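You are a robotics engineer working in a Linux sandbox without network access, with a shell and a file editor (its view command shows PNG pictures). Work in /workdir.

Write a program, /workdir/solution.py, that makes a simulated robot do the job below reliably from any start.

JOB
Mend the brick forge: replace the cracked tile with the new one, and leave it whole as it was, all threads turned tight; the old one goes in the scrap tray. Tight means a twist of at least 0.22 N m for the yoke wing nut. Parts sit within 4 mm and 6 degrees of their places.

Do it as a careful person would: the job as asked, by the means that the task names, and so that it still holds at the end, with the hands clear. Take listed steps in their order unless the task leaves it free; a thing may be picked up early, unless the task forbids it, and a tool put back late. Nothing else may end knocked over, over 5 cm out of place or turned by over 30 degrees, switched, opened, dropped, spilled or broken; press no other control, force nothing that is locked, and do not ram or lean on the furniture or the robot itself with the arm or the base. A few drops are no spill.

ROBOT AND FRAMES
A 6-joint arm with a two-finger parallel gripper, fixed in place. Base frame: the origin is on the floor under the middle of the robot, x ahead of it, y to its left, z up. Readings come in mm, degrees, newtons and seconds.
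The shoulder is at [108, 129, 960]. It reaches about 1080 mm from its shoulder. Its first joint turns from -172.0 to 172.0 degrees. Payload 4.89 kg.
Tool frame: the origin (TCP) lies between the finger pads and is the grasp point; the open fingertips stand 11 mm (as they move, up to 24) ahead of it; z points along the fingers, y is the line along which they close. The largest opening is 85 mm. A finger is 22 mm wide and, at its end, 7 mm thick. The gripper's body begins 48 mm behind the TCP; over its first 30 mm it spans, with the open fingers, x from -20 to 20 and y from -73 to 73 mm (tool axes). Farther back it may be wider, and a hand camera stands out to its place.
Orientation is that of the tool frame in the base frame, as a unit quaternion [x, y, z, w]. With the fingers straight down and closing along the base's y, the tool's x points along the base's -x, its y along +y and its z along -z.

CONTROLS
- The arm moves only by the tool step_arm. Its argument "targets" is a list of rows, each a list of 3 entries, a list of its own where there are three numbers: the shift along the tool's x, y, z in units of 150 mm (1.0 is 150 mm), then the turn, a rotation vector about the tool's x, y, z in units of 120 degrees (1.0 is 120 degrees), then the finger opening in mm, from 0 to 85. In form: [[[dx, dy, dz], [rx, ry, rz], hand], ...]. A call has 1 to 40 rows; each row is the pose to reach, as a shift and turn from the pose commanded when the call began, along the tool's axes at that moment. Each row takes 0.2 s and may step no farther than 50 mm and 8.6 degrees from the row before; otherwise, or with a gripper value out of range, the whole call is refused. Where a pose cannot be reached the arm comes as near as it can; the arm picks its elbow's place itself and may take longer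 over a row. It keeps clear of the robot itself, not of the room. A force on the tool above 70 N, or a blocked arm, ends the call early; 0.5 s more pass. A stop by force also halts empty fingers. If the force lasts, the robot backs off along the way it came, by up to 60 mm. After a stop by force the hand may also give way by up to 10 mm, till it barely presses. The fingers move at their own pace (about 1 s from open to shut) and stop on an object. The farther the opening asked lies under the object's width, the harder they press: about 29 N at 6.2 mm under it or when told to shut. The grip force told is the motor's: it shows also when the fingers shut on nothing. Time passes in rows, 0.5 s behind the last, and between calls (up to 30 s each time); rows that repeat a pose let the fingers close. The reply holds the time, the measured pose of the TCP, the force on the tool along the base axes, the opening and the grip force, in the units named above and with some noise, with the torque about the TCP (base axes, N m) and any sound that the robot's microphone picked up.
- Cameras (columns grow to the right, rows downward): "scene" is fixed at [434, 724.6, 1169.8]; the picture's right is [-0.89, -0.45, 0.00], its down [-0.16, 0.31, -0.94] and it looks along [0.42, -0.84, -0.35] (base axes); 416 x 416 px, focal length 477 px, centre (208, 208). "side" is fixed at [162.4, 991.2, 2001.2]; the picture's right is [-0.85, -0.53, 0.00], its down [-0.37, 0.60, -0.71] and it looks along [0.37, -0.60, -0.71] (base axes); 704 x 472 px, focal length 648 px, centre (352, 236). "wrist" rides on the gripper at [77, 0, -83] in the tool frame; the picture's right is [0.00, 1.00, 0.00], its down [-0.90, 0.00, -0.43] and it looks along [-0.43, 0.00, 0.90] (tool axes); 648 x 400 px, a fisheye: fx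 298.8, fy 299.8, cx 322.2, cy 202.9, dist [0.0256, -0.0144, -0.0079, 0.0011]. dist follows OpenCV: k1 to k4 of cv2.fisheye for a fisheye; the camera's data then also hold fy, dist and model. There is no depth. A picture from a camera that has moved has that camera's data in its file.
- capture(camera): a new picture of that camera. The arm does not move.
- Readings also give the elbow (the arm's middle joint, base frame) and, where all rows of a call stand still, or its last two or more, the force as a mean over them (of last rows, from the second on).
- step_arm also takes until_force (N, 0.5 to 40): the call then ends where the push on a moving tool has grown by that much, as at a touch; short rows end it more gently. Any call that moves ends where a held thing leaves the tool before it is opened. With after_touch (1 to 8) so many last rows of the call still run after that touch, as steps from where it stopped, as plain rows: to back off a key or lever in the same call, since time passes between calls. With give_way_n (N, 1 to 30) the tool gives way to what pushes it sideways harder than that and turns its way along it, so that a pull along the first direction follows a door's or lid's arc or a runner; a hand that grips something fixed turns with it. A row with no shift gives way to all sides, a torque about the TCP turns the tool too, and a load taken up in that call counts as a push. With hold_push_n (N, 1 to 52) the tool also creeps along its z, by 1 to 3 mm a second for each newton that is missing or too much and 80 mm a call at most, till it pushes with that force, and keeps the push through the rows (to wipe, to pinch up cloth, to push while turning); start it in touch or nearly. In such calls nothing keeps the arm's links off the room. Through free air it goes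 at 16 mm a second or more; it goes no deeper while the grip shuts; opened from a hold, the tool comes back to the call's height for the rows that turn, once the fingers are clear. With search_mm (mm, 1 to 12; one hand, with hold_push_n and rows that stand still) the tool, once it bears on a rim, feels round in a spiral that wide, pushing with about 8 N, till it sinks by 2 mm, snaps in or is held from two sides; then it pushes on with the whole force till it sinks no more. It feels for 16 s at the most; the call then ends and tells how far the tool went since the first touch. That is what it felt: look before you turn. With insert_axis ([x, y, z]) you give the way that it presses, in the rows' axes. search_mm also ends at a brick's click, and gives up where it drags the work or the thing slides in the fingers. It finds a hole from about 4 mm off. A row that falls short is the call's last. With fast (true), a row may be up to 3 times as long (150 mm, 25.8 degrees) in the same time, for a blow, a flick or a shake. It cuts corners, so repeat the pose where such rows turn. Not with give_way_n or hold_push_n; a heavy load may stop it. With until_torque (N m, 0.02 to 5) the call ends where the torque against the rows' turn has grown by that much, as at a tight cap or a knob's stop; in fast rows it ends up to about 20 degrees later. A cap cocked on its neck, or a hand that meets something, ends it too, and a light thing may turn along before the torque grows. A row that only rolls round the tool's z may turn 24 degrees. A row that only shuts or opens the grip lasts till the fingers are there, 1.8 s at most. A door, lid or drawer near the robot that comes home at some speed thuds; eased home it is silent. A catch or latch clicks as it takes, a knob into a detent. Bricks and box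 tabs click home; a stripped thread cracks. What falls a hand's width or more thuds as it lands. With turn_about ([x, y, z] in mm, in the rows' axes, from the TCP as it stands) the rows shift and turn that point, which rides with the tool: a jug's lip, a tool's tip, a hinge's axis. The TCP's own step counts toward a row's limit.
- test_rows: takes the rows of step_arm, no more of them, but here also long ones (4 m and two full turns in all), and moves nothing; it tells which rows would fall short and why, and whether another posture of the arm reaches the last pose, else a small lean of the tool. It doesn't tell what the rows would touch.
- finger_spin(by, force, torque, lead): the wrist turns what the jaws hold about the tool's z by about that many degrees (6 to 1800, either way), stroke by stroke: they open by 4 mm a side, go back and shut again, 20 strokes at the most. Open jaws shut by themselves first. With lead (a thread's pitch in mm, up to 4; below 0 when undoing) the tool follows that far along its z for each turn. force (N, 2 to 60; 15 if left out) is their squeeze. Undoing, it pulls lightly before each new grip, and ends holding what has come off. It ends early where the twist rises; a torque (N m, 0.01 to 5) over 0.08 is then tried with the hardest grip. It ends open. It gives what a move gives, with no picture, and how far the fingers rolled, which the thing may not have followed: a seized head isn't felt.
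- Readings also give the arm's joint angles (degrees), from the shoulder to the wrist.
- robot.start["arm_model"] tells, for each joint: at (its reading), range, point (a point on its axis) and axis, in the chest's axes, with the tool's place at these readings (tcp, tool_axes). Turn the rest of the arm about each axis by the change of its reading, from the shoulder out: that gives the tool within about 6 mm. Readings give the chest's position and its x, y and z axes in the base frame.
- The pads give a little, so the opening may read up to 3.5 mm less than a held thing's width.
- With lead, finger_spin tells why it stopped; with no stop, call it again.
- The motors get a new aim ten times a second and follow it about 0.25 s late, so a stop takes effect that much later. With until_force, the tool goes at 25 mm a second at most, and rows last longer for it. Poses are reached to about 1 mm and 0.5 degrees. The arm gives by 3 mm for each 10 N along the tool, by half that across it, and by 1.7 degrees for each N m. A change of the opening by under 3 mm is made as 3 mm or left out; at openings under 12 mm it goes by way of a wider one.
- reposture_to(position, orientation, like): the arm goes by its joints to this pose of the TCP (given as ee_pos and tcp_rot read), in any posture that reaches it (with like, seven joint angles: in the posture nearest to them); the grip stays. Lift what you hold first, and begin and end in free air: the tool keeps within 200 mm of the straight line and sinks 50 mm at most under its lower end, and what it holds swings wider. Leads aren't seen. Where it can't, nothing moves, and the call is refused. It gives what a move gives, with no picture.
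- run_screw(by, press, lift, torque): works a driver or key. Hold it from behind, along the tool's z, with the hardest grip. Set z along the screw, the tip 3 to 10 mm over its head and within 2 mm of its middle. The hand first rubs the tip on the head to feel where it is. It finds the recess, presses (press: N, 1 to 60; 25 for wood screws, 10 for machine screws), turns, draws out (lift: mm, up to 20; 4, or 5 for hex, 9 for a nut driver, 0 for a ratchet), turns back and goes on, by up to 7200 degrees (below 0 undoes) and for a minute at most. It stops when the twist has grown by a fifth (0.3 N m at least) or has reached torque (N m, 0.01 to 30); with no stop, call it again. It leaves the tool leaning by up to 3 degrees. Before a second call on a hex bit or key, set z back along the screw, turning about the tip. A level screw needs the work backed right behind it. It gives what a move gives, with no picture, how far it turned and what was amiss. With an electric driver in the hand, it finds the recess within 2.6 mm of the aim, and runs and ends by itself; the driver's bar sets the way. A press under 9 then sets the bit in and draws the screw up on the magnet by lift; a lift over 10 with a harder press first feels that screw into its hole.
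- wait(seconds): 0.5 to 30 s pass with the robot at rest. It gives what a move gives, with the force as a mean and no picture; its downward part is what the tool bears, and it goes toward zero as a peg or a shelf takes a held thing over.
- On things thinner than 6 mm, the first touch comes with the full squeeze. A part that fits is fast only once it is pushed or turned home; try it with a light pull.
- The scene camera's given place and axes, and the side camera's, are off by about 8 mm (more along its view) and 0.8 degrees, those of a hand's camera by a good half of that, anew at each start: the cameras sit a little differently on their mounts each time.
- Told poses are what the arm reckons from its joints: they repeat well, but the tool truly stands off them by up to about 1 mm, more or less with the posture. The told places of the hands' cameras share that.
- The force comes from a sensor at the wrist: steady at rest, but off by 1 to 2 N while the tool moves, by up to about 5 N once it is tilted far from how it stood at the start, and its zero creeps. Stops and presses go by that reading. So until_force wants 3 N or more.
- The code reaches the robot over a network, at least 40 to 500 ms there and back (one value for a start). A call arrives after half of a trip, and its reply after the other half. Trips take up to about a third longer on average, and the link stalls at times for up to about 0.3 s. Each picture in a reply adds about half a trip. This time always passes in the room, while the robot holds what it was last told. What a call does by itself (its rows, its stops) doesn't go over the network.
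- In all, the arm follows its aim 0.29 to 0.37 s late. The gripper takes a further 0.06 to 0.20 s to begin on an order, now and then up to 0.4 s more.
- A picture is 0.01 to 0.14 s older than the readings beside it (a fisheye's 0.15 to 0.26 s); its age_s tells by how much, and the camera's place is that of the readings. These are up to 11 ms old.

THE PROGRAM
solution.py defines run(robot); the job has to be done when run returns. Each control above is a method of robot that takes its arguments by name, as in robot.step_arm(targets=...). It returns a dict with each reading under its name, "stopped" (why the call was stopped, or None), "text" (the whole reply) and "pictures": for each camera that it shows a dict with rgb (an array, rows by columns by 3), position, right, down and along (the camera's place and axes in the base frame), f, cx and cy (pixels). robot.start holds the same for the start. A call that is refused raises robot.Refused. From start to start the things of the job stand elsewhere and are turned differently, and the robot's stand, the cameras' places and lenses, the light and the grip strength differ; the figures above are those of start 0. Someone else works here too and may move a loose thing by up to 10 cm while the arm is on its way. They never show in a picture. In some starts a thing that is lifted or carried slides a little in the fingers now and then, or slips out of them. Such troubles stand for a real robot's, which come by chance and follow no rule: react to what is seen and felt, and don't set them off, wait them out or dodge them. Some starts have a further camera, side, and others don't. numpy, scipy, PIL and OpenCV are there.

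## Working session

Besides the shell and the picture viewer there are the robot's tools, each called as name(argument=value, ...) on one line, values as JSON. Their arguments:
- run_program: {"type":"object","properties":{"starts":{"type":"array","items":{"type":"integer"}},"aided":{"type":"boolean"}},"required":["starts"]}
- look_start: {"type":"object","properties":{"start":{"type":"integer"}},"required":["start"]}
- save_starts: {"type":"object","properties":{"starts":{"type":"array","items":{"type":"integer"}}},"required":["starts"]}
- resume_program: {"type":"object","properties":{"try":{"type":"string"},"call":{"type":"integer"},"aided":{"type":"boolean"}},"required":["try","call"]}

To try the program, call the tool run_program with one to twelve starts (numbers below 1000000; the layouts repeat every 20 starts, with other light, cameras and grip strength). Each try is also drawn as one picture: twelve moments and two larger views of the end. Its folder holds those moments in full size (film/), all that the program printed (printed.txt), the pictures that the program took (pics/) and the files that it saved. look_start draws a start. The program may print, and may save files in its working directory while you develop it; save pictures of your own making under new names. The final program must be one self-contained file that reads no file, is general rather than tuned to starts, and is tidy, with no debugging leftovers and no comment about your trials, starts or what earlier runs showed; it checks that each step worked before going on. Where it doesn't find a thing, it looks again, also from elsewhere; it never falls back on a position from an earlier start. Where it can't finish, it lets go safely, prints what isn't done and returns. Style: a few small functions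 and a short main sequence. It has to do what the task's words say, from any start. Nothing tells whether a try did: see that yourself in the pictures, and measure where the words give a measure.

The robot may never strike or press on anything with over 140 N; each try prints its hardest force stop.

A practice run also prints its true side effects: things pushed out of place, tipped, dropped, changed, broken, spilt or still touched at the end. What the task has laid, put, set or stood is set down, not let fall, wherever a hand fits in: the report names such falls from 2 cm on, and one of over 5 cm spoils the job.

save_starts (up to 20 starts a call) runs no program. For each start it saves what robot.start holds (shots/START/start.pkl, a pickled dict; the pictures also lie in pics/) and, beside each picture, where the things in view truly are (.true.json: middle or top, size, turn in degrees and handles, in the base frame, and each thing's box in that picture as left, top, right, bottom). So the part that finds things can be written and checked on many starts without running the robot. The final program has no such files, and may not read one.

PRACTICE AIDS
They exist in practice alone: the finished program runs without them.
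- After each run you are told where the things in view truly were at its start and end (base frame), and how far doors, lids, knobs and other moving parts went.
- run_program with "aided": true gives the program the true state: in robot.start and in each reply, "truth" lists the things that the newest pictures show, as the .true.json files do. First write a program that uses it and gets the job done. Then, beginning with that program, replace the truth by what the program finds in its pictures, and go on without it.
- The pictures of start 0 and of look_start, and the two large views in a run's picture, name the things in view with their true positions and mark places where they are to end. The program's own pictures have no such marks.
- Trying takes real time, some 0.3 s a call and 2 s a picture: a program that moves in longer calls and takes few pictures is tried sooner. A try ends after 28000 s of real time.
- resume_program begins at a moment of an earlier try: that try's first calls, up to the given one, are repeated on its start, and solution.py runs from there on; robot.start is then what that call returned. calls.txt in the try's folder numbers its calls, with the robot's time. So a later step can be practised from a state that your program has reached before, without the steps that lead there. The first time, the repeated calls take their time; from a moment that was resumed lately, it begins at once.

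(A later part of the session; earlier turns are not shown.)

```bash
cd /workdir; cat src/p1* src/p2* src/p3*
```

```text
"""Mend the brick forge: strip it down, swap the cracked tile and build it up again."""
from contextlib import suppress
from functools import cache
from itertools import product

import cv2
import numpy as np
from scipy.spatial import ConvexHull
from scipy.spatial.transform import Rotation


# ---------------------------------------------------------------- poses (4 x 4, mm and degrees)

def pose(x=0., y=0., z=0., yaw=0.):
    return twist([x, y, z, 0, 0, yaw])


def twist(step):
    """The pose of a shift and a rotation vector."""
    T = np.eye(4)
    T[:3, :3] = Rotation.from_rotvec(np.array(step[3:], float), degrees=True).as_matrix()
    T[:3, 3] = step[:3]
    return T


def untwist(T):
    return np.r_[T[:3, 3], Rotation.from_matrix(T[:3, :3]).as_rotvec(degrees=True)]


def apply(T, points):
    return np.asarray(points, float) @ T[:3, :3].T + T[:3, 3]


def raised(T, height):
    return pose(z=height) @ T


def yaw_of(T):
    return np.degrees(np.arctan2(T[1, 0] - T[0, 1], T[0, 0] + T[1, 1]))


def tilt_of(T):
    return np.degrees(np.arccos(np.clip(T[2, 2], -1, 1)))


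def level(T, z=None):
    return pose(*T[:2, 3], T[2, 3] if z is None else z, yaw_of(T))


def gap(a, b):
    return np.linalg.norm(a[:2, 3] - b[:2, 3])


def wrap(angle, period=360):
    return (angle + period / 2) % period - period / 2


inv = np.linalg.inv
DOWN = np.diag([-1., 1., -1., 1.])      # fingers down, closing along y, camera towards -x


# ---------------------------------------------------------------- shapes of the parts

def box(xs, ys, zs):
    return np.array([[x, y, z] for x in xs for y in ys for z in zs], float)


def ring(radius, z, y=0., sides=24):
    a = np.arange(sides) * 2 * np.pi / sides
    return np.c_[radius * np.cos(a), y + radius * np.sin(a), np.full(sides, z)]


def tube(radius, zs, y=0., sides=24):
    return np.vstack([ring(radius, z, y, sides) for z in zs])


class Shape:
    """Convex solids and drawn rims, sampled along their edges."""

    def __init__(self, solids, rims=(), spacing=4.):
        self.solids, self.rims = solids, rims
        hulls = [ConvexHull(s) for s in solids]
        self.planes = [np.unique(h.equations.round(6), axis=0) for h in hulls]
        edges = [(*h.points[np.delete(h.simplices[i], k)], h.equations[i, :3], h.equations[j, :3])
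                 for h in hulls for (i, k), j in np.ndenumerate(h.neighbors)
                 if i < j and h.equations[i, :3] @ h.equations[j, :3] < .9999]
        edges += [(a, b, (0, 0, 1), (0, 0, 1)) for rim in rims for a, b in zip(rim, np.roll(rim, 1, 0))]
        rows = []
        for a, b, n1, n2 in edges:
            length = np.linalg.norm(b - a)
            count = max(1, round(length / spacing))
            rows += [(a + (b - a) * (k + .5) / count, (b - a) / length, n1, n2) for k in range(count)]
        p, _, n1, n2 = np.moveaxis(np.array(rows), 1, 0)
        seam = self.holds(p + .3 * n1 - .1 * n2) | self.holds(p + .3 * n2 - .1 * n1)
        self.points, self.tangents, self.n1, self.n2 = np.moveaxis(np.array(rows)[~seam], 1, 0)
        self.corners = np.vstack(solids)
        self.radius = np.hypot(*self.corners[:, :2].T).max()
        self.height = self.corners[:, 2].max()

    def holds(self, points, grow=0):
        return np.any([(points @ e[:, :3].T + e[:, 3]).max(1) < grow for e in self.planes], 0)

    def hides(self, points, eye, grow):
        """Which points the shape, grown by a margin, hides from the eye."""
        hidden = np.zeros(len(points), bool)
        for e in self.planes:
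            speed = (eye - points) @ e[:, :3].T + 1e-9
            cross = -(points @ e[:, :3].T + e[:, 3] - grow) / speed
            hidden |= np.where(speed < 0, cross, 0).max(1) < np.where(speed > 0, cross, 1).min(1)
        return hidden


def fingertip(opening):
    """How far the fingertips stand ahead of the TCP."""
    return np.sqrt(57.1 ** 2 - (opening / 2 - 4.9) ** 2) - 32


@cache
def hand_shape(opening, whole=True):
    """The gripper in the tool frame; the whole hand includes the wrist and the camera."""
    half, tip = opening / 2, fingertip(opening)
    pad = box((-11, 11), (half, half + 7), (tip - 38, tip))
    finger = np.vstack([box((-8, 8), (half + 1, half + 11), [tip - 5]),
                        box((-14, 14), (half + 1, half + 16), [tip - 32])])
    links = np.vstack([box((-14, 14), (half + 3, half + 16), [tip - 32]), box((-14, 14), [half + 33], [tip - 43]),
                       box((-20, 20), (half + 3, half + 14), [tip - 55]), box((-20, 20), (12, 70), [-80])])
    solids = [s * (1, side, 1) for s in (pad, finger, links) for side in (-1, 1)]
    solids.append(box((-30, 30), (-45, 45), (-90, -62)))
    if whole:
        solids += [tube(45, (-280, -75), sides=12), box((35, 100), (-25, 25), (-110, -66))]
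    return Shape(solids, spacing=12)


PAD_SIDES = Shape([box((10.9, 11), (43.9 * s, 49 * s), (-27.1, 7.1)) for s in (-1, 1)], spacing=2)
WING = np.array([[x, y, z] for x in (-2, 2)
                 for y, z in [(7, 1), (14.5, 7), (19.5, 15), (19.5, 20), (17, 22), (12, 18), (7, 12)]])
TILE = Shape([box((-75, 75), (-29, 29), (0, 20))])
NUT = Shape([tube(8.5, (0, 12)), WING, WING * (1, -1, 1)], [ring(4.1, 12, sides=16)], spacing=1.5)
BACK = Shape([box((-14, 14), (-22.5, 22.5), (0, 58.8))], spacing=2.5)
ROOF = Shape([box((-75, 75), (-55, 55), (0, 24)), tube(15.3, (24, 60.4))], [ring(11, 60.4)])
TRAY = Shape([box((-98.5, 98.5), (-53.5, 53.5), (0, 30))])
YOKE = Shape([box((-22.8, 22.8), (-95, 95), (0, 5)), *[box((20 * s, 22.8 * s), (-55, 55), (0, 18)) for s in (-1, 1)]],
             [ring(5.5, 5, -80, 12), ring(5.5, 5, 80, 12), ring(16.5, 5)])
FRAME = Shape([box((-89.4, 89.4), (-94.7, 94.7), (21.3, 25.8)), box((-124.4, -81.3), (-40, 40), (42.5, 44.7)),
               tube(4, (25.8, 155.4), -80, 12), tube(4, (25.8, 155.4), 80, 12)])
STEM = Shape([tube(20, (140, 142)), np.vstack([ring(10, 104), tube(21, (124, 140))]),
              np.vstack([ring(8.5, 0), tube(10, (4, 104))]), tube(3.8, (142, 162.5), sides=6)])
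COLLAR = Shape([tube(18.3, (52, 60), sides=6)], spacing=1)
BURNER = Shape(STEM.solids + COLLAR.solids, spacing=3)


def wall_shape(side):
    return Shape([box((-75, 75), (-16, 16), (21.5, 80)), box((-75, 75), (-9 * side, 16 * side), (0, 21.5))])


# Log ratios red/green and blue/green beyond the bench's, their tolerance, and the range of relative brightness.
GREEN, GREY, DARK = (0, 0, .06, .15, 3), (.08, .11, .08, .1, 4), (.11, .04, .08, .1, .8)
CREAM, TAN, BROWN = (.15, -.01, .07, .6, 4), (.32, -.25, .12, .6, 4), (.22, -.09, .09, .25, 1.1)
BLUE, RED, BRASS = (-.14, .32, .16, .1, 2), (.94, -.02, .35, .05, 2), (.29, -.68, .25, .2, 3)
STAINED, STEEL = (.04, -.06, .045, .15, 1.1), (.12, .05, .08, .2, 1.7)


class Part:
    """A thing of the job. Its origin is the middle of its foot; its first solid bears its colour."""

    def __init__(self, name, shape, colour, seat=None, entry=0, grip=None, width=0, opening=0, period=180):
        self.name, self.shape, self.colour, self.period = name, shape, colour, period
        self.seat, self.entry = seat, entry                  # its pose in the forge; how deep it goes in
        self.grip = None if grip is None else grip @ DOWN    # the tool's pose in its own frame
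        self.width, self.opening = width, opening            # of the fingers, holding it and before
        self.pose = self.spot = None                         # where it is; its spot on the bench
        self.seated = False
        self.play = np.r_[np.ones(5), 1 if period > 6 else .001]     # a round part's outline does not tell its turn

    def tipped(self, spin, tip):
        """This part spun and then tipped towards x, as a part of its own. Its lie is the upright part's pose in it."""
        lie = twist([0, 0, 0, 0, tip, 0]) @ pose(yaw=spin)
        corners = apply(lie, self.shape.corners)
        lie[:3, 3] = -corners.min(0) - np.ptp(corners, axis=0) * (.5, .5, 0)
        solids = sorted(self.shape.solids, key=lambda solid: -np.ptp(solid, axis=0).max())
        shape = Shape([apply(lie, solid).round(9) for solid in solids], spacing=3)
        other = Part(self.name, shape, STEEL if self.colour is BRASS else self.colour, period=360)
        other.lie, other.play[3:] = lie, abs(lie[:3, :3]) @ self.play[3:]
        return other


def forge_parts():
    """The loose parts in building order. The forge's x runs from its mouth to its back."""
    return [Part('cracked tile', TILE, BROWN, pose(0, 0, 26), 20, pose(z=25), 58, 68),
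            Part('left wall', wall_shape(1), CREAM, pose(-.4, 39.7, 26), 20, pose(-30, 0, 76), 32, 46, 360),
            Part('right wall', wall_shape(-1), CREAM, pose(-.4, -39.7, 26), 20, pose(-30, 0, 76), 32, 46, 360),
            Part('back brick', BACK, CREAM, pose(60.5, 0, 46), 60, pose(0, 0, 58, 90), 28, 44),
            Part('roof', ROOF, CREAM, pose(0, 0, 106), 0, pose(z=56), 30, 50),
            Part('yoke', YOKE, BLUE, pose(0, 0, 130), 36, pose(0, 0, 25, 90), 46, 62),
            Part('left wing nut', NUT, GREY, pose(0, 80, 135), 21, pose(0, 0, 26, 90), 16.5, 32),
            Part('right wing nut', NUT, GREY, pose(0, -80, 135), 21, pose(0, 0, 26, 90), 16.5, 32),
            Part('burner', BURNER, BRASS, pose(0, 0, 114), 52, pose(z=131), 42, 70, 6)]


# ---------------------------------------------------------------- pictures

def sample(image, pixels):
    pixels = np.asarray(pixels, np.float32)
    return cv2.remap(image, pixels[..., 0], pixels[..., 1], cv2.INTER_LINEAR)


def grid(xs, ys, z):
    return np.stack([*np.meshgrid(xs, ys, indexing='ij'), np.full((len(xs), len(ys)), z)], -1)


def grown(image, cells):
    return cv2.dilate(image, cv2.getStructuringElement(cv2.MORPH_ELLIPSE, (2 * cells + 1,) * 2))


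class Camera:
    """The wrist camera's pose on the tool, and the bench's hue in its pictures."""

    def __init__(self, shot, tool):
        told = np.eye(4)
        told[:3, :3] = Rotation.from_matrix(np.c_[shot['right'], shot['down'], shot['along']]).as_matrix()
        told[:3, 3] = shot['position']
        self.mount = inv(tool) @ told
        self.tint = None

    def nudged(self, step):
        mount = twist([0, 0, 0, *step[3:]]) @ self.mount
        mount[:3, 3] = self.mount[:3, 3] + step[:3]
        return mount

    def balance(self, view):
        """Take the commonest green in a view for the bench's."""
        hues = view.hue[(view.rgb[..., 1] > 60) & (view.hue.sum(2) < -.1)]
        counts, reds, blues = np.histogram2d(*hues.T, bins=60, range=[(-.4, .2)] * 2)
        i, j = np.unravel_index(cv2.GaussianBlur(counts, (0, 0), 1.5).argmax(), counts.shape)
        self.tint = np.array([reds[i], blues[j]]) + .005


class View:
    """One picture of the wrist camera, with the pose of the tool that took it."""

    def __init__(self, camera, shot, tool, opening):
        self.camera, self.shot, self.tool = camera, shot, tool
        self.hand = hand_shape(round(np.clip(opening, 0, 85)), False)
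        self.rgb = cv2.GaussianBlur(np.asarray(shot['rgb'], np.float32), (0, 0), .6)
        logs = np.log(cv2.GaussianBlur(self.rgb, (0, 0), 1) + 4)
        self.hue = logs[..., ::2] - logs[..., 1:2]
        self.tones = np.dstack([self.rgb, self.rgb @ np.float32([-1.5, 3, -1.5])])      # grey on green stands out

    @property
    def eye(self):
        return apply(self.tool, self.camera.mount[:3, 3])

    def project(self, points):
        s, q = self.shot, apply(inv(self.tool @ self.camera.mount), points)
        radius = np.hypot(q[..., 0], q[..., 1]) + 1e-9
        angle = np.minimum(np.arctan2(radius, q[..., 2]), 1.5)
        scale = angle * np.polyval([*s['dist'][::-1], 1], angle ** 2) / radius
        return q[..., :2] * scale[..., None] * (s['f'], s['fy']) + (s['cx'], s['cy'])

    def sees(self, points, screens):
        """Which points lie inside the picture, behind neither the hand nor the screens (shape, pose)."""
        half = np.array(self.rgb.shape[1::-1]) / 2
        off = self.project(points) - half
        seen = (abs(off[..., 1]) < half[1] - 5) & (np.hypot(off[..., 0], off[..., 1]) < half[0] - 6)
        for shape, T in screens:
            grow = 1.5 if shape is self.hand else -.25
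            seen[seen] = ~shape.hides(apply(inv(T), points[seen]), apply(inv(T), self.eye), grow)
        return seen

    def likeness(self, colour):
        """For each pixel, from 0 to 1, how well it has the colour."""
        red, blue, tolerance, darkest, brightest = colour
        hue, green = self.hue - self.camera.tint, self.rgb[..., 1]
        bench = green[(np.linalg.norm(hue, axis=2) < .04) & (green > 30)]
        brightness = green / (np.median(bench) if len(bench) > 2000 else 100)
        miss = np.linalg.norm(hue - (red, blue), axis=2) / tolerance
        return np.float32(((brightness > darkest) & (brightness < brightest)) / (1 + miss ** 4))

    def outline(self, shape, T, screens):
        """The shape's edge samples in sight: points, tangents and whether they are its free silhouette."""
        sight = apply(inv(T), self.eye) - shape.points
        front1, front2 = (sight * shape.n1).sum(1) > 0, (sight * shape.n2).sum(1) > 0
        bend = (shape.n1 * shape.n2).sum(1)
        keep = (front1 != front2) | (front1 & ((bend < .6) | (bend == 1)))
        hand = [] if shape is PAD_SIDES else [(self.hand, self.tool)]
        keep[keep] = self.sees(apply(T, shape.points[keep]), [(shape, T), *hand, *screens])
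        seams = [other.holds(apply(inv(S) @ T, shape.points[keep]), 2.5) for other, S in screens]
        return shape.points[keep], shape.tangents[keep], ((front1 != front2) | (bend == 1))[keep] & ~np.any(seams, 0)

    def edges(self, points, tangents, window, slide):
        """The picture's edge near each sample: pixel, normal, miss and contrast. All may slide together."""
        pixels = self.project(points)
        along = self.project(points + tangents) - pixels
        along /= np.linalg.norm(along, axis=1, keepdims=True) + 1e-9
        normal, each = along[:, ::-1] * (1, -1), np.arange(len(points))
        steps = np.arange(-2 * window - slide - 1.5, 2 * window + slide + 1.6, .5)
        line = pixels[:, None] + normal[:, None] * steps[:, None]
        colours = sum(sample(self.tones, line + k * along[:, None]) for k in (-1, 0, 1)) / 3
        slope = np.linalg.norm(colours[:, 2:] - colours[:, :-2], axis=2) / np.sqrt(colours[:, 1:-1, :3].mean(2) + 10)
        low, mid, high, steps = slope[:, :-2], slope[:, 1:-1], slope[:, 2:], steps[2:-2]
        shifts = np.mgrid[-slide:slide + 1, -slide:slide + 1].reshape(2, -1)
        shifts = shifts[:, np.hypot(*shifts) <= slide]
        gains = cv2.GaussianBlur(np.minimum(mid, 1.5), (9, 1), 0)
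        gains = gains[each[:, None], np.rint(2 * (normal @ shifts - steps[0])).astype(int)].sum(0)
        centre = normal @ shifts[:, (gains * (1 - .1 * np.hypot(*shifts) / (slide + 1))).argmax()]
        peaks = np.where((mid >= low) & (mid >= high), mid, 0)
        best = each, (peaks * np.exp(-.5 * ((steps - centre[:, None]) / window) ** 2)).argmax(1)
        shift = steps[best[1]] + .25 * np.clip((high - low) / (2 * mid - low - high + 1e-6), -1, 1)[best]
        return pixels + normal * shift[:, None], normal, shift - centre, peaks[best]


def fit(views, shape, screens, model, slack, slide=0):
    """Lay a shape's edges on those in the views. model(q, view) is its pose, slack the spread of q.

    Returns q and the share of the silhouette that lies on an edge."""
    q, share = np.zeros(len(slack)), 0
    for window, reach in [(4, slide), (3, slide // 2), (2, slide // 4), (1.5, 0), (1, 0), (1, 0)][0 if slide else 2:]:
        matches, hits = [], []
        for view in views:
            T = model(q, view)
            points, tangents, silhouette = view.outline(shape, T, screens)
            if silhouette.sum() >= 12:
                pixels, normal, miss, contrast = view.edges(apply(T, points), tangents @ T[:3, :3].T, window, reach)
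                weight = np.minimum(contrast / 1.2, 1) / np.hypot(1, 2 * miss / window) * 15 / np.sqrt(len(miss) + 20)
                matches.append((view, points, pixels, normal * weight[:, None]))
                hits += list(((abs(miss) < 1) & (contrast > .45))[silhouette])
        if not matches:
            return q, 0

        def misses(q):
            return np.concatenate([q / slack] + [((view.project(apply(model(q, view), points)) - pixels) * pull).sum(1)
                                                 for view, points, pixels, pull in matches])
        now = misses(q)
        slopes = np.transpose([misses(q + step) - now for step in 1e-3 * np.eye(len(q))]) / 1e-3
        q, share = q - np.linalg.lstsq(slopes, now, rcond=None)[0], np.mean(hits)
    return q, share


# The spread of a pose (shift and turn): of a part that rests or has fallen, and of one in the fingers.
RESTING, FALLEN = np.array([(5, 5, .2, .03, .03, 5), (10, 10, 12, 12, 12, 8)])
FIRM, SLID, TIPPED = np.array([(.7, .3, .7, .3, .5, 3), (.5, .3, 3, .3, .5, 3), (2, .3, 2, .3, 3, 3)])


def refine(views, part, guess, screens, slack=RESTING, slide=6):
    """The part's pose near a guess, and from 0 to 1 how well edges and colour bear it out."""
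    q, share = fit(views, part.shape, screens, lambda q, _: guess @ twist(q), slack * part.play, slide)
    T, shine = guess @ twist(q), .15 * (part.colour is STEEL)       # highlights spoil some edges of a bare tube
    return T, min(share + shine, 1.3 * np.median([coloured(view, part, T, screens) for view in views]))


def coloured(view, part, T, screens):
    """The share of the part's face in sight that has its colour."""
    solid = part.shape.solids[0]
    top = solid[solid[:, 2] == solid[:, 2].max()]
    inner = np.random.default_rng(0).dirichlet(np.full(len(top), 2 / len(top)), 200) @ top
    points = apply(T, inner)
    points = points[view.sees(points, [(part.shape, T), (view.hand, view.tool), *screens])]
    return sample(view.likeness(part.colour), view.project(points)[None]).mean() if len(points) > 15 else 1


def candidates(view, part, around, radius, screens, count=3):
    """Poses at the height of a given one, and within a radius of it, where a patch has the part's colour and form."""
    solid, cell = part.shape.solids[0], 2.5 if part.shape.radius > 40 else 1.25
    solids = part.shape.solids if part.colour in (GREY, STEEL) else [solid]
    top, pad = around[2, 3] + solid[:, 2].max(), int((part.shape.radius + 30) / cell)
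    steps = cell * np.arange(-pad - int(radius / cell), pad + int(radius / cell) + 1)
    plane = grid(around[0, 3] + steps, around[1, 3] + steps, top)
    picture = 2 * sample(view.likeness(part.colour), view.project(plane)) - 1
    picture[~view.sees(plane, [(view.hand, view.tool), *screens])] = 0
    yaws, scores = yaw_of(around) + np.arange(0, part.period, 6), []
    for yaw in yaws:
        patch = np.zeros((2 * pad + 1,) * 2, np.uint8)
        for corners in solids:
            rays = apply(pose(*around[:3, 3], yaw), corners) - view.eye
            spots = (view.eye + rays * (top - view.eye[2]) / rays[:, 2:] - around[:3, 3])[:, 1::-1] / cell + pad
            cv2.fillConvexPoly(patch, cv2.convexHull(np.int32(np.rint(spots))), 1)
        border = grown(patch, 4) - patch
        scores.append(cv2.matchTemplate(picture, np.float32(patch / patch.sum() - border / border.sum()), cv2.TM_CCORR))
    best, turn, found = np.max(scores, 0), np.argmax(scores, 0), []
    while len(found) < count and best.max() > .5:
        i, j = np.unravel_index(best.argmax(), best.shape)
        found.append(pose(*plane[i + pad, j + pad, :2], around[2, 3], yaws[turn[i, j]]))
        cv2.circle(best, (int(j), int(i)), 10, 0, -1)
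    return found


def covered(part, T, screens):
    """Whether a part at a pose would be inside or under another."""
    solid = part.shape.solids[0]
    inner = .75 * solid + .25 * solid.mean(0)
    inner[:, 2] = solid[:, 2] + 2
    return any(shape.hides(apply(inv(S) @ T, inner), np.array([0, 0, 1e4]), -1).any() for shape, S in screens)


def aligned(part, T, yaw):
    """Of the part's poses that look like this one, that which is turned nearest to a yaw."""
    turn = yaw_of(T) - yaw
    return T @ pose(yaw=wrap(turn, min(part.period, 180)) - turn)


def search(view, part, around, radius, screens):
    """The likeliest pose of a part that stands within a radius of a given pose, and its score."""
    guesses = [closer for rough in candidates(view, part, around, radius, screens)
               for closer in candidates(view, part, rough, 20, screens, 1)]
    found = [refine([view], part, guess, screens) for guess in guesses if not covered(part, guess, screens)]
    T, score = max(found, key=lambda f: f[1], default=(around, 0))
    return aligned(part, T, yaw_of(around)), score


def hunt(views, part, around, screens, bench):
    """Search several views for a part that lies askew or on its side: its pose, score and the part as it lies."""
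    found = []
    for spin, tip in [(0, 0), *product((0, 90), (25, 50, 90))]:
        tipped = part.tipped(spin, tip)
        found += [(T, 0, tipped) if tip == 90 else (T @ tipped.lie, 0, part) for z in range(0, 131, 22)
                  for T in candidates(views[0], tipped, raised(around, z), 170, screens) if bench.bears(T)]
    for count in (len(found), 12, 4):
        found = [(*refine(views, p, T, screens, FALLEN, 12), p) for T, _, p in found[:count]]
        found = [(T, score, p) for T, score, p in found if bench.bears(T) and not covered(p, T, screens)]
        found.sort(key=lambda f: -f[1])
    return found[0] if found else (around, 0, part)


def in_hand(view, part, hold, screens):
    """A held part's pose on the tool, and its score. It may have slid or tipped in the fingers, a nut also turned."""
    def tried(guess, slack, slide, doubt):
        q, score = fit([view], part.shape, screens, lambda q, _: view.tool @ twist(q) @ guess, slack * part.play, slide)
        return twist(q) @ guess, score - doubt

    holds = [hold @ pose(yaw=turn) for turn in ((0, -20, 20) if part.shape is NUT else (0,))]
    found = [tried(guess, FIRM, 4, 0) for guess in holds]
    if found[0][1] < .92:
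        found += [tried(raised(guess, drop), SLID, 6, .08) for guess in holds for drop in range(-3, 16, 3)]
        found += [tried(twist([0, 0, drop, 0, tip, 0]) @ hold, TIPPED, 12, .18)
                  for drop in (0, 5, 10) for tip in (-7, 0, 7)]
    return max(found, key=lambda f: f[1])


def collar_turn(view, T):
    """How far the held burner is turned from a pose, as its six-sided collar shows."""
    fits = [(turn, *fit([view], COLLAR, [(STEM, T)], lambda q, _: T @ pose(*q + (0, 0, 0, turn)),
                        np.array([.7, .5, 1.5, 6]), 2)) for turn in range(-24, 37, 12)]
    turn, q, score = max(fits, key=lambda f: f[2])
    return wrap(turn + q[3], 60) if score > .5 else 0


# ---------------------------------------------------------------- the arm

class Trouble(Exception):
    """The job cannot go on."""


class Setback(Trouble):
    """A step went wrong and may be tried again."""


STILL = None                            # a step in which the arm stands
AXIS = np.array([60., 0.])              # where the first joint's axis stands


def overreach(T, shifts=np.zeros(2)):
    """How far a pose of the tool, shifted sideways, lies beyond the arm's reach."""
    wrist = apply(T, (0, 0, -242))
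    reach = np.hypot(np.sqrt(817 ** 2 - (wrist[2] - 960) ** 2) + 100, 127)
    return np.linalg.norm(wrist[:2] + shifts - AXIS, axis=-1) - reach


def reachable(T):
    """The same place, with the tool leaning outward as far as the arm needs to reach it."""
    x, y = (T[:2, 3] - AXIS) / np.linalg.norm(T[:2, 3] - AXIS)
    lean = np.degrees(np.arcsin(np.clip((overreach(T) + 6) / 242, 0, .5)))
    return twist([*T[:3, 3], y * lean, -x * lean, 0]) @ pose(*-T[:3, 3]) @ T


def bearing(T):
    """The tool's yaw at this place with the last joint in the middle of its range."""
    x, y = T[:2, 3] - AXIS
    return np.degrees(np.arctan2(y, x) - np.arcsin(127 / np.hypot(x, y)))


def heading(T):
    return yaw_of(T @ DOWN)


def between(a, b, pace, roll):
    """Poses of the tool from a to b, never turning through the back."""
    ends = [np.r_[T[:3, 3], heading(T), untwist(pose(yaw=-heading(T)) @ T @ DOWN)[3:]] for T in (a, b)]
    change = ends[1] - ends[0]
    shift, lean = np.linalg.norm(change[:3]), np.linalg.norm(change[4:])
    count = int(np.ceil(max(shift / pace, (abs(change[3]) + lean) / (roll if shift + lean < 1e-4 else 8), 1) - 1e-6))
    return [pose(*v[:4]) @ twist([0, 0, 0, *v[4:]]) @ DOWN for v in np.linspace(*ends, count + 1)[1:]]


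class Arm:
    def __init__(self, robot):
        self.robot, self.opening = robot, 85
        self.read(robot.start)
        self.aim = self.tool
        self.camera = Camera(robot.start['pictures']['wrist'], self.tool)

    def read(self, reply):
        self.reply, self.width = reply, reply['gripper_width']
        self.tool = pose(*reply['ee_pos'])
        self.tool[:3, :3] = Rotation.from_quat(reply['tcp_rot']).as_matrix()

    def move(self, *steps, pace=42, roll=22.5, **stops):
        """Go through poses, finger openings and stills. False if the arm was stopped."""
        rows, here = [], self.aim
        for step in steps:
            if isinstance(step, np.ndarray):
                rows += [(T, self.opening) for T in between(here, reachable(step), pace, roll)]
                here = rows[-1][0]
            else:
                self.opening = self.opening if step is STILL else step
                rows.append((here, self.opening))
        return all(self.send(rows[k:k + 40], **stops) for k in range(0, len(rows), 40))

    def send(self, rows, **stops):
        targets, last = [], np.zeros(3)
        for T, opening in rows:
            shift, turn = np.split(untwist(inv(self.aim) @ T), 2)
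            last = turn * (1 - 360 / np.linalg.norm(turn)) if np.linalg.norm(turn - last) > 180 else turn
            targets.append([list(shift / 150), list(last / 120), float(opening)])
        self.read(self.robot.step_arm(targets=targets, **stops))
        done = not self.reply['stopped'] and 'out of reach' not in self.reply['text']
        self.aim = rows[-1][0] if done and 'hold_push_n' not in stops else self.tool
        return done

    def look(self):
        shot = self.robot.capture(camera='wrist')['pictures']['wrist']
        self.aim = self.aim @ twist(.3 * untwist(inv(self.aim) @ self.tool))
        return View(self.camera, shot, self.tool, self.width)
```

```bash
cd /workdir; cat src/p4* src/p5*
```

```text
# ---------------------------------------------------------------- room on the bench

class Bench:
    """A map of the bench top round the forge."""
    CELL = 4

    def __init__(self, forge, views, bodies):
        x, y, self.z = forge[:3, 3]
        self.ground = grid(x + np.arange(-400, 400, self.CELL), y + np.arange(-560, 560, self.CELL), self.z)
        self.unknown = np.zeros(self.ground.shape[:2], np.float32)
        hidden = [~view.sees(self.ground, [(view.hand, view.tool), *bodies]) for view in views]
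        seen = np.array([grown(np.uint8(mask), 2) == 0 for mask in hidden])
        likeness = [sample(np.maximum(v.likeness(GREEN), v.likeness(STAINED)), v.project(self.ground)) for v in views]
        likeness = [cv2.blur(image, (2, 2)) for image in likeness]
        green = seen.any(0) & (np.where(seen, likeness, 1).min(0) > .3)
        clear = cv2.medianBlur(np.uint8(green | (self.skyline(bodies, 16) > 0)), 5)
        edge = np.median(clear.argmax(0)[clear.sum(0) > 40])
        self.front = np.arange(len(clear))[:, None] <= edge
        labels = cv2.connectedComponents(np.uint8(clear & ~self.front))[1]
        self.clear = labels == labels[self.cells(forge[:3, 3])]
        depth = self.CELL * cv2.distanceTransform(np.uint8(~(self.clear | self.front)), cv2.DIST_L2, 3)
        self.unknown = (105 + 1.5 * depth) * (depth > 0)        # the wider a strange thing, the taller it may be

    def cells(self, points):
        index = np.rint((points[..., :2] - self.ground[0, 0, :2]) / self.CELL).astype(int)
        return index[..., 0].clip(0, self.ground.shape[0] - 1), index[..., 1].clip(0, self.ground.shape[1] - 1)

    def bears(self, T):
        """Whether a pose lies on or above a part of the bench that is free of strange things."""
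        return self.clear[self.cells(T[:3, 3])] and T[2, 3] > self.z - 8

    def skyline(self, bodies, margin):
        """For each cell the height of what stands within a margin: bodies (shape, pose) and unknown things."""
        tops = self.unknown.copy()
        for corners in sorted((apply(T, s) for shape, T in bodies for s in shape.solids), key=lambda c: c[:, 2].max()):
            outline = cv2.convexHull(np.int32(np.c_[self.cells(corners)[::-1]]))
            cv2.fillConvexPoly(tops, outline, corners[:, 2].max() - self.z)
        return grown(tops, round(margin / self.CELL))

    def safe_height(self, points, poses, bodies):
        """The least height of the tool at which points that ride with it clear everything along the poses."""
        tops = self.z + self.skyline(bodies, 12)
        return max((tops[self.cells(apply(T, points))] - points @ T[2, :3]).max() for T in poses) + 28

    def spot(self, part, bodies, hands, near, margin):
        """The free pose for a part nearest to a place, with room for its hand and for other hands (points)."""
        taken = (self.skyline(bodies, margin) > 0) | (grown(np.uint8(self.front), margin // 8) > 0)
        taken |= np.linalg.norm(self.ground - self.ground.mean((0, 1)), axis=2) > 470
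        tops = self.skyline(bodies, 8)
        tops[tops == 0] = -np.inf
        ceiling = np.full(tops.shape, 1e4, np.float32)
        np.minimum.at(ceiling, self.cells(hands), hands[:, 2])
        ceiling = -grown(-ceiling, 3)
        body = np.vstack([part.shape.points[k::11] * (f, f, 1) for k, f in enumerate((1, 1, 1, .7, .4, .1))])
        hand = apply(part.grip, hand_shape(part.opening).points[::2])
        found = []
        for yaw in np.arange(-90, 91, 15):
            T = pose(0, 0, self.z, yaw - heading(part.grip))
            places = self.ground[::2, ::2][~taken[::2, ::2]] * (1, 1, 0)
            places = places[overreach(raised(T @ part.grip, 90), places[:, :2]) < -15]
            for points in apply(T, part.shape.corners), apply(T, body):
                cells = self.cells(places[:, None] + points)
                places = places[~(taken[cells] | (ceiling[cells] < points[:, 2] + 8)).any(1)]
            points = apply(T, hand)
            places = places[(self.z + tops[self.cells(places[:, None] + points)] < points[:, 2] - 8).all(1)]
            found += [(np.hypot(x - near[0], y - near[1]) + abs(yaw) / 4, x, y, yaw) for x, y, _ in places]
        if found:
            _, x, y, yaw = min(found)
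            return pose(x, y, self.z, yaw - heading(part.grip))


# ---------------------------------------------------------------- finding things

HIGH = 1120                             # a height of the tool above everything on the bench
SURE, CLEAR = .6, .85                   # the scores from which a thing counts as seen, and as beyond doubt


class Shop:
    """All that is known about the work."""

    def __init__(self, robot):
        self.arm, self.bench, self.held, self.hold = Arm(robot), None, None, None
        self.stack = forge_parts()
        self.old_tile, *self.walls, self.back, self.roof, self.yoke = self.stack[:6]
        *self.nuts, self.burner = self.stack[6:]
        self.new_tile = forge_parts()[0]
        self.new_tile.name, self.new_tile.colour = 'new tile', TAN
        self.frame, self.tray = Part('frame', FRAME, DARK, pose()), Part('scrap tray', TRAY, RED)
        self.parts = [self.frame, self.tray, self.new_tile, *self.stack]

    def bodies(self, *but):
        return [(p.shape, p.pose) for p in self.parts if p.pose is not None and p not in (self.held, *but)]

    def screens(self, *but):
        """What may stand between the camera and a part."""
        held = [(self.held.shape, self.arm.tool @ self.hold)] if self.held not in (None, *but) else []
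        return self.bodies(self.tray, *but) + held

    def guides(self, part):
        """The parts in the forge that a part goes into or between."""
        return [p for p in {self.burner: [self.roof], self.back: self.walls}.get(part, []) if p.seated]

    def seat(self, part):
        return level(np.mean([p.pose @ inv(p.seat) @ part.seat for p in self.guides(part) or [self.frame]], 0))

    def shift(self, part, T):
        """Note a part's pose; what sits in the frame goes with the frame."""
        for rider in [p for p in self.parts if p.seated and part is self.frame]:
            rider.pose = T @ inv(part.pose) @ rider.pose
        part.pose = T


def sight_forge(shop, x, y, radius):
    """Look down from high up for the blue yoke: the forge's rough pose, its score and the view."""
    shop.arm.move(raised(shop.arm.aim, HIGH - shop.arm.aim[2, 3]), 85, pose(x, y, HIGH) @ DOWN, STILL, STILL)
    view = shop.arm.look()
    shop.arm.camera.balance(view)
    T, score = max((search(view, shop.yoke, pose(x + 60, y, z), radius, []) for z in range(780, 961, 20)),
                   key=lambda f: f[1])
    return pose(*T[:2, 3], T[2, 3] - shop.yoke.seat[2, 3], wrap(yaw_of(T), 180)), score, view


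def find_forge(shop, aside):
    for y in (60, -200, 320):
        rough, _, wide = sight_forge(shop, 660, y + aside, 280)
        forge, score, close = sight_forge(shop, rough[0, 3] - 40, rough[1, 3], 100)
        if score > SURE:
            return forge, [wide, close]
    raise Setback('the forge was not found')


def calibrate(shop, forge, views):
    """Fit the forge and the camera's mount to views from all round; the open pads give the mount's height."""
    camera = shop.arm.camera
    whole = Shape([apply(p.seat, s) for p in (shop.frame, shop.roof, shop.yoke) for s in p.shape.solids])
    for slide in (28, 16, 8, 4):
        def model(q, view):
            mount = camera.nudged([*q[6:8], 0, *q[8:]])
            return view.tool @ camera.mount @ inv(view.tool @ mount) @ forge @ twist(q[:6])
        screens = [(p.shape, forge @ p.seat) for p in shop.stack if p not in (shop.roof, shop.yoke)]
        q, score = fit(views, whole, screens, model, np.array([9, 9, 9, .01, .01, 5, 9, 9, 1, 1, 1]), slide)
        forge, camera.mount = forge @ twist(q[:6]), camera.nudged([*q[6:8], 0, *q[8:]])
    fits = [(z, *fit(views[:3], PAD_SIDES, [], lambda q, view: view.tool @ pose(*q + (0, 0, z)), np.array([.5, .5, 3])))
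            for z in range(-14, 15, 2)]
    z, q, pads = max(fits, key=lambda f: f[2])
    if min(score, pads) < SURE:
        raise Setback('the camera could not be calibrated')
    camera.mount = raised(camera.mount, -z - q[2])
    return pose(*forge[:2, 3], forge[2, 3] + z + q[2], yaw_of(forge))


def take_stock(shop, forge, views):
    """Place all parts, and map the bench."""
    shop.frame.pose, shop.tray.pose, shop.new_tile.pose = forge, None, None
    for part in shop.stack:
        if abs(heading(forge @ part.seat @ part.grip) - bearing(forge)) > 90 and part.period == 180:
            part.seat = part.seat @ pose(yaw=180)
        part.pose, part.seated = forge @ part.seat, True
    for part in (shop.tray, shop.new_tile):
        found = [search(views[k], part, pose(*forge[:3, 3]), 420, shop.bodies()) for k in (0, 2, -1)]
        T, score = max(found, key=lambda f: f[1])
        if score < SURE:
            raise Setback(f'the {part.name} was not found')
        part.pose = T
    shop.bench = Bench(forge, views, shop.bodies())


def survey(shop):
    """Look at the forge from all round. If anything is missed, do it again from other places."""
    told = shop.arm.camera.mount
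    for aside in (0, 60, -60):
        try:
            forge, views = find_forge(shop, aside)
            for x, y, yaw in [(-60, -170, 0), (-30, 0, 80), (-30, 0, -80), (-90, 200, 0)]:
                shop.arm.move(pose(*forge[:3, 3] + (x, y + aside, 335), yaw) @ DOWN, STILL, STILL)
                views.append(shop.arm.look())
            return take_stock(shop, calibrate(shop, forge, views), views)
        except Setback as setback:
            print(f'Looking again: {setback}.')
            shop.arm.camera.mount = told
    raise Trouble('the work could not be made out')


def choose_spot(shop, part, spots, near, margin):
    """A spot on the bench for a part, clear of all that stands there or has a spot or a seat there."""
    others = [(p, T) for p in shop.parts if p is not part for T in (p.pose, spots.get(p)) if T is not None]
    others += [(p, shop.seat(p)) for p in shop.stack] + [(shop.old_tile, shop.tray.pose)]
    hands = np.vstack([apply(T @ p.grip, hand_shape(p.opening).points) for p, T in others if p.grip is not None])
    return shop.bench.spot(part, [(p.shape, T) for p, T in others], hands, near, margin)


def plan_spots(shop):
    """Spots for all parts that are still to come off, the largest first and as far apart as there is room."""
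    parts = [p for p in (shop.new_tile, *shop.stack[1:]) if p is shop.held or p.seated and shop.old_tile.seated]
    parts.sort(key=lambda p: -np.ptp(p.shape.corners[:, :2], axis=0).prod())
    for margin, angle in product((24, 20, 16, 12, 8, 4), range(0, 360, 18)):
        near, spots = apply(shop.frame.pose @ pose(yaw=angle), (500 if angle else 0, 0, 0)), {}
        for part in parts:
            spots[part] = choose_spot(shop, part, spots, near, margin)
            if spots[part] is None:
                break
        else:
            for part in parts:
                part.spot = spots[part]
            return
    raise Trouble('there is no room for the parts on the bench')
```

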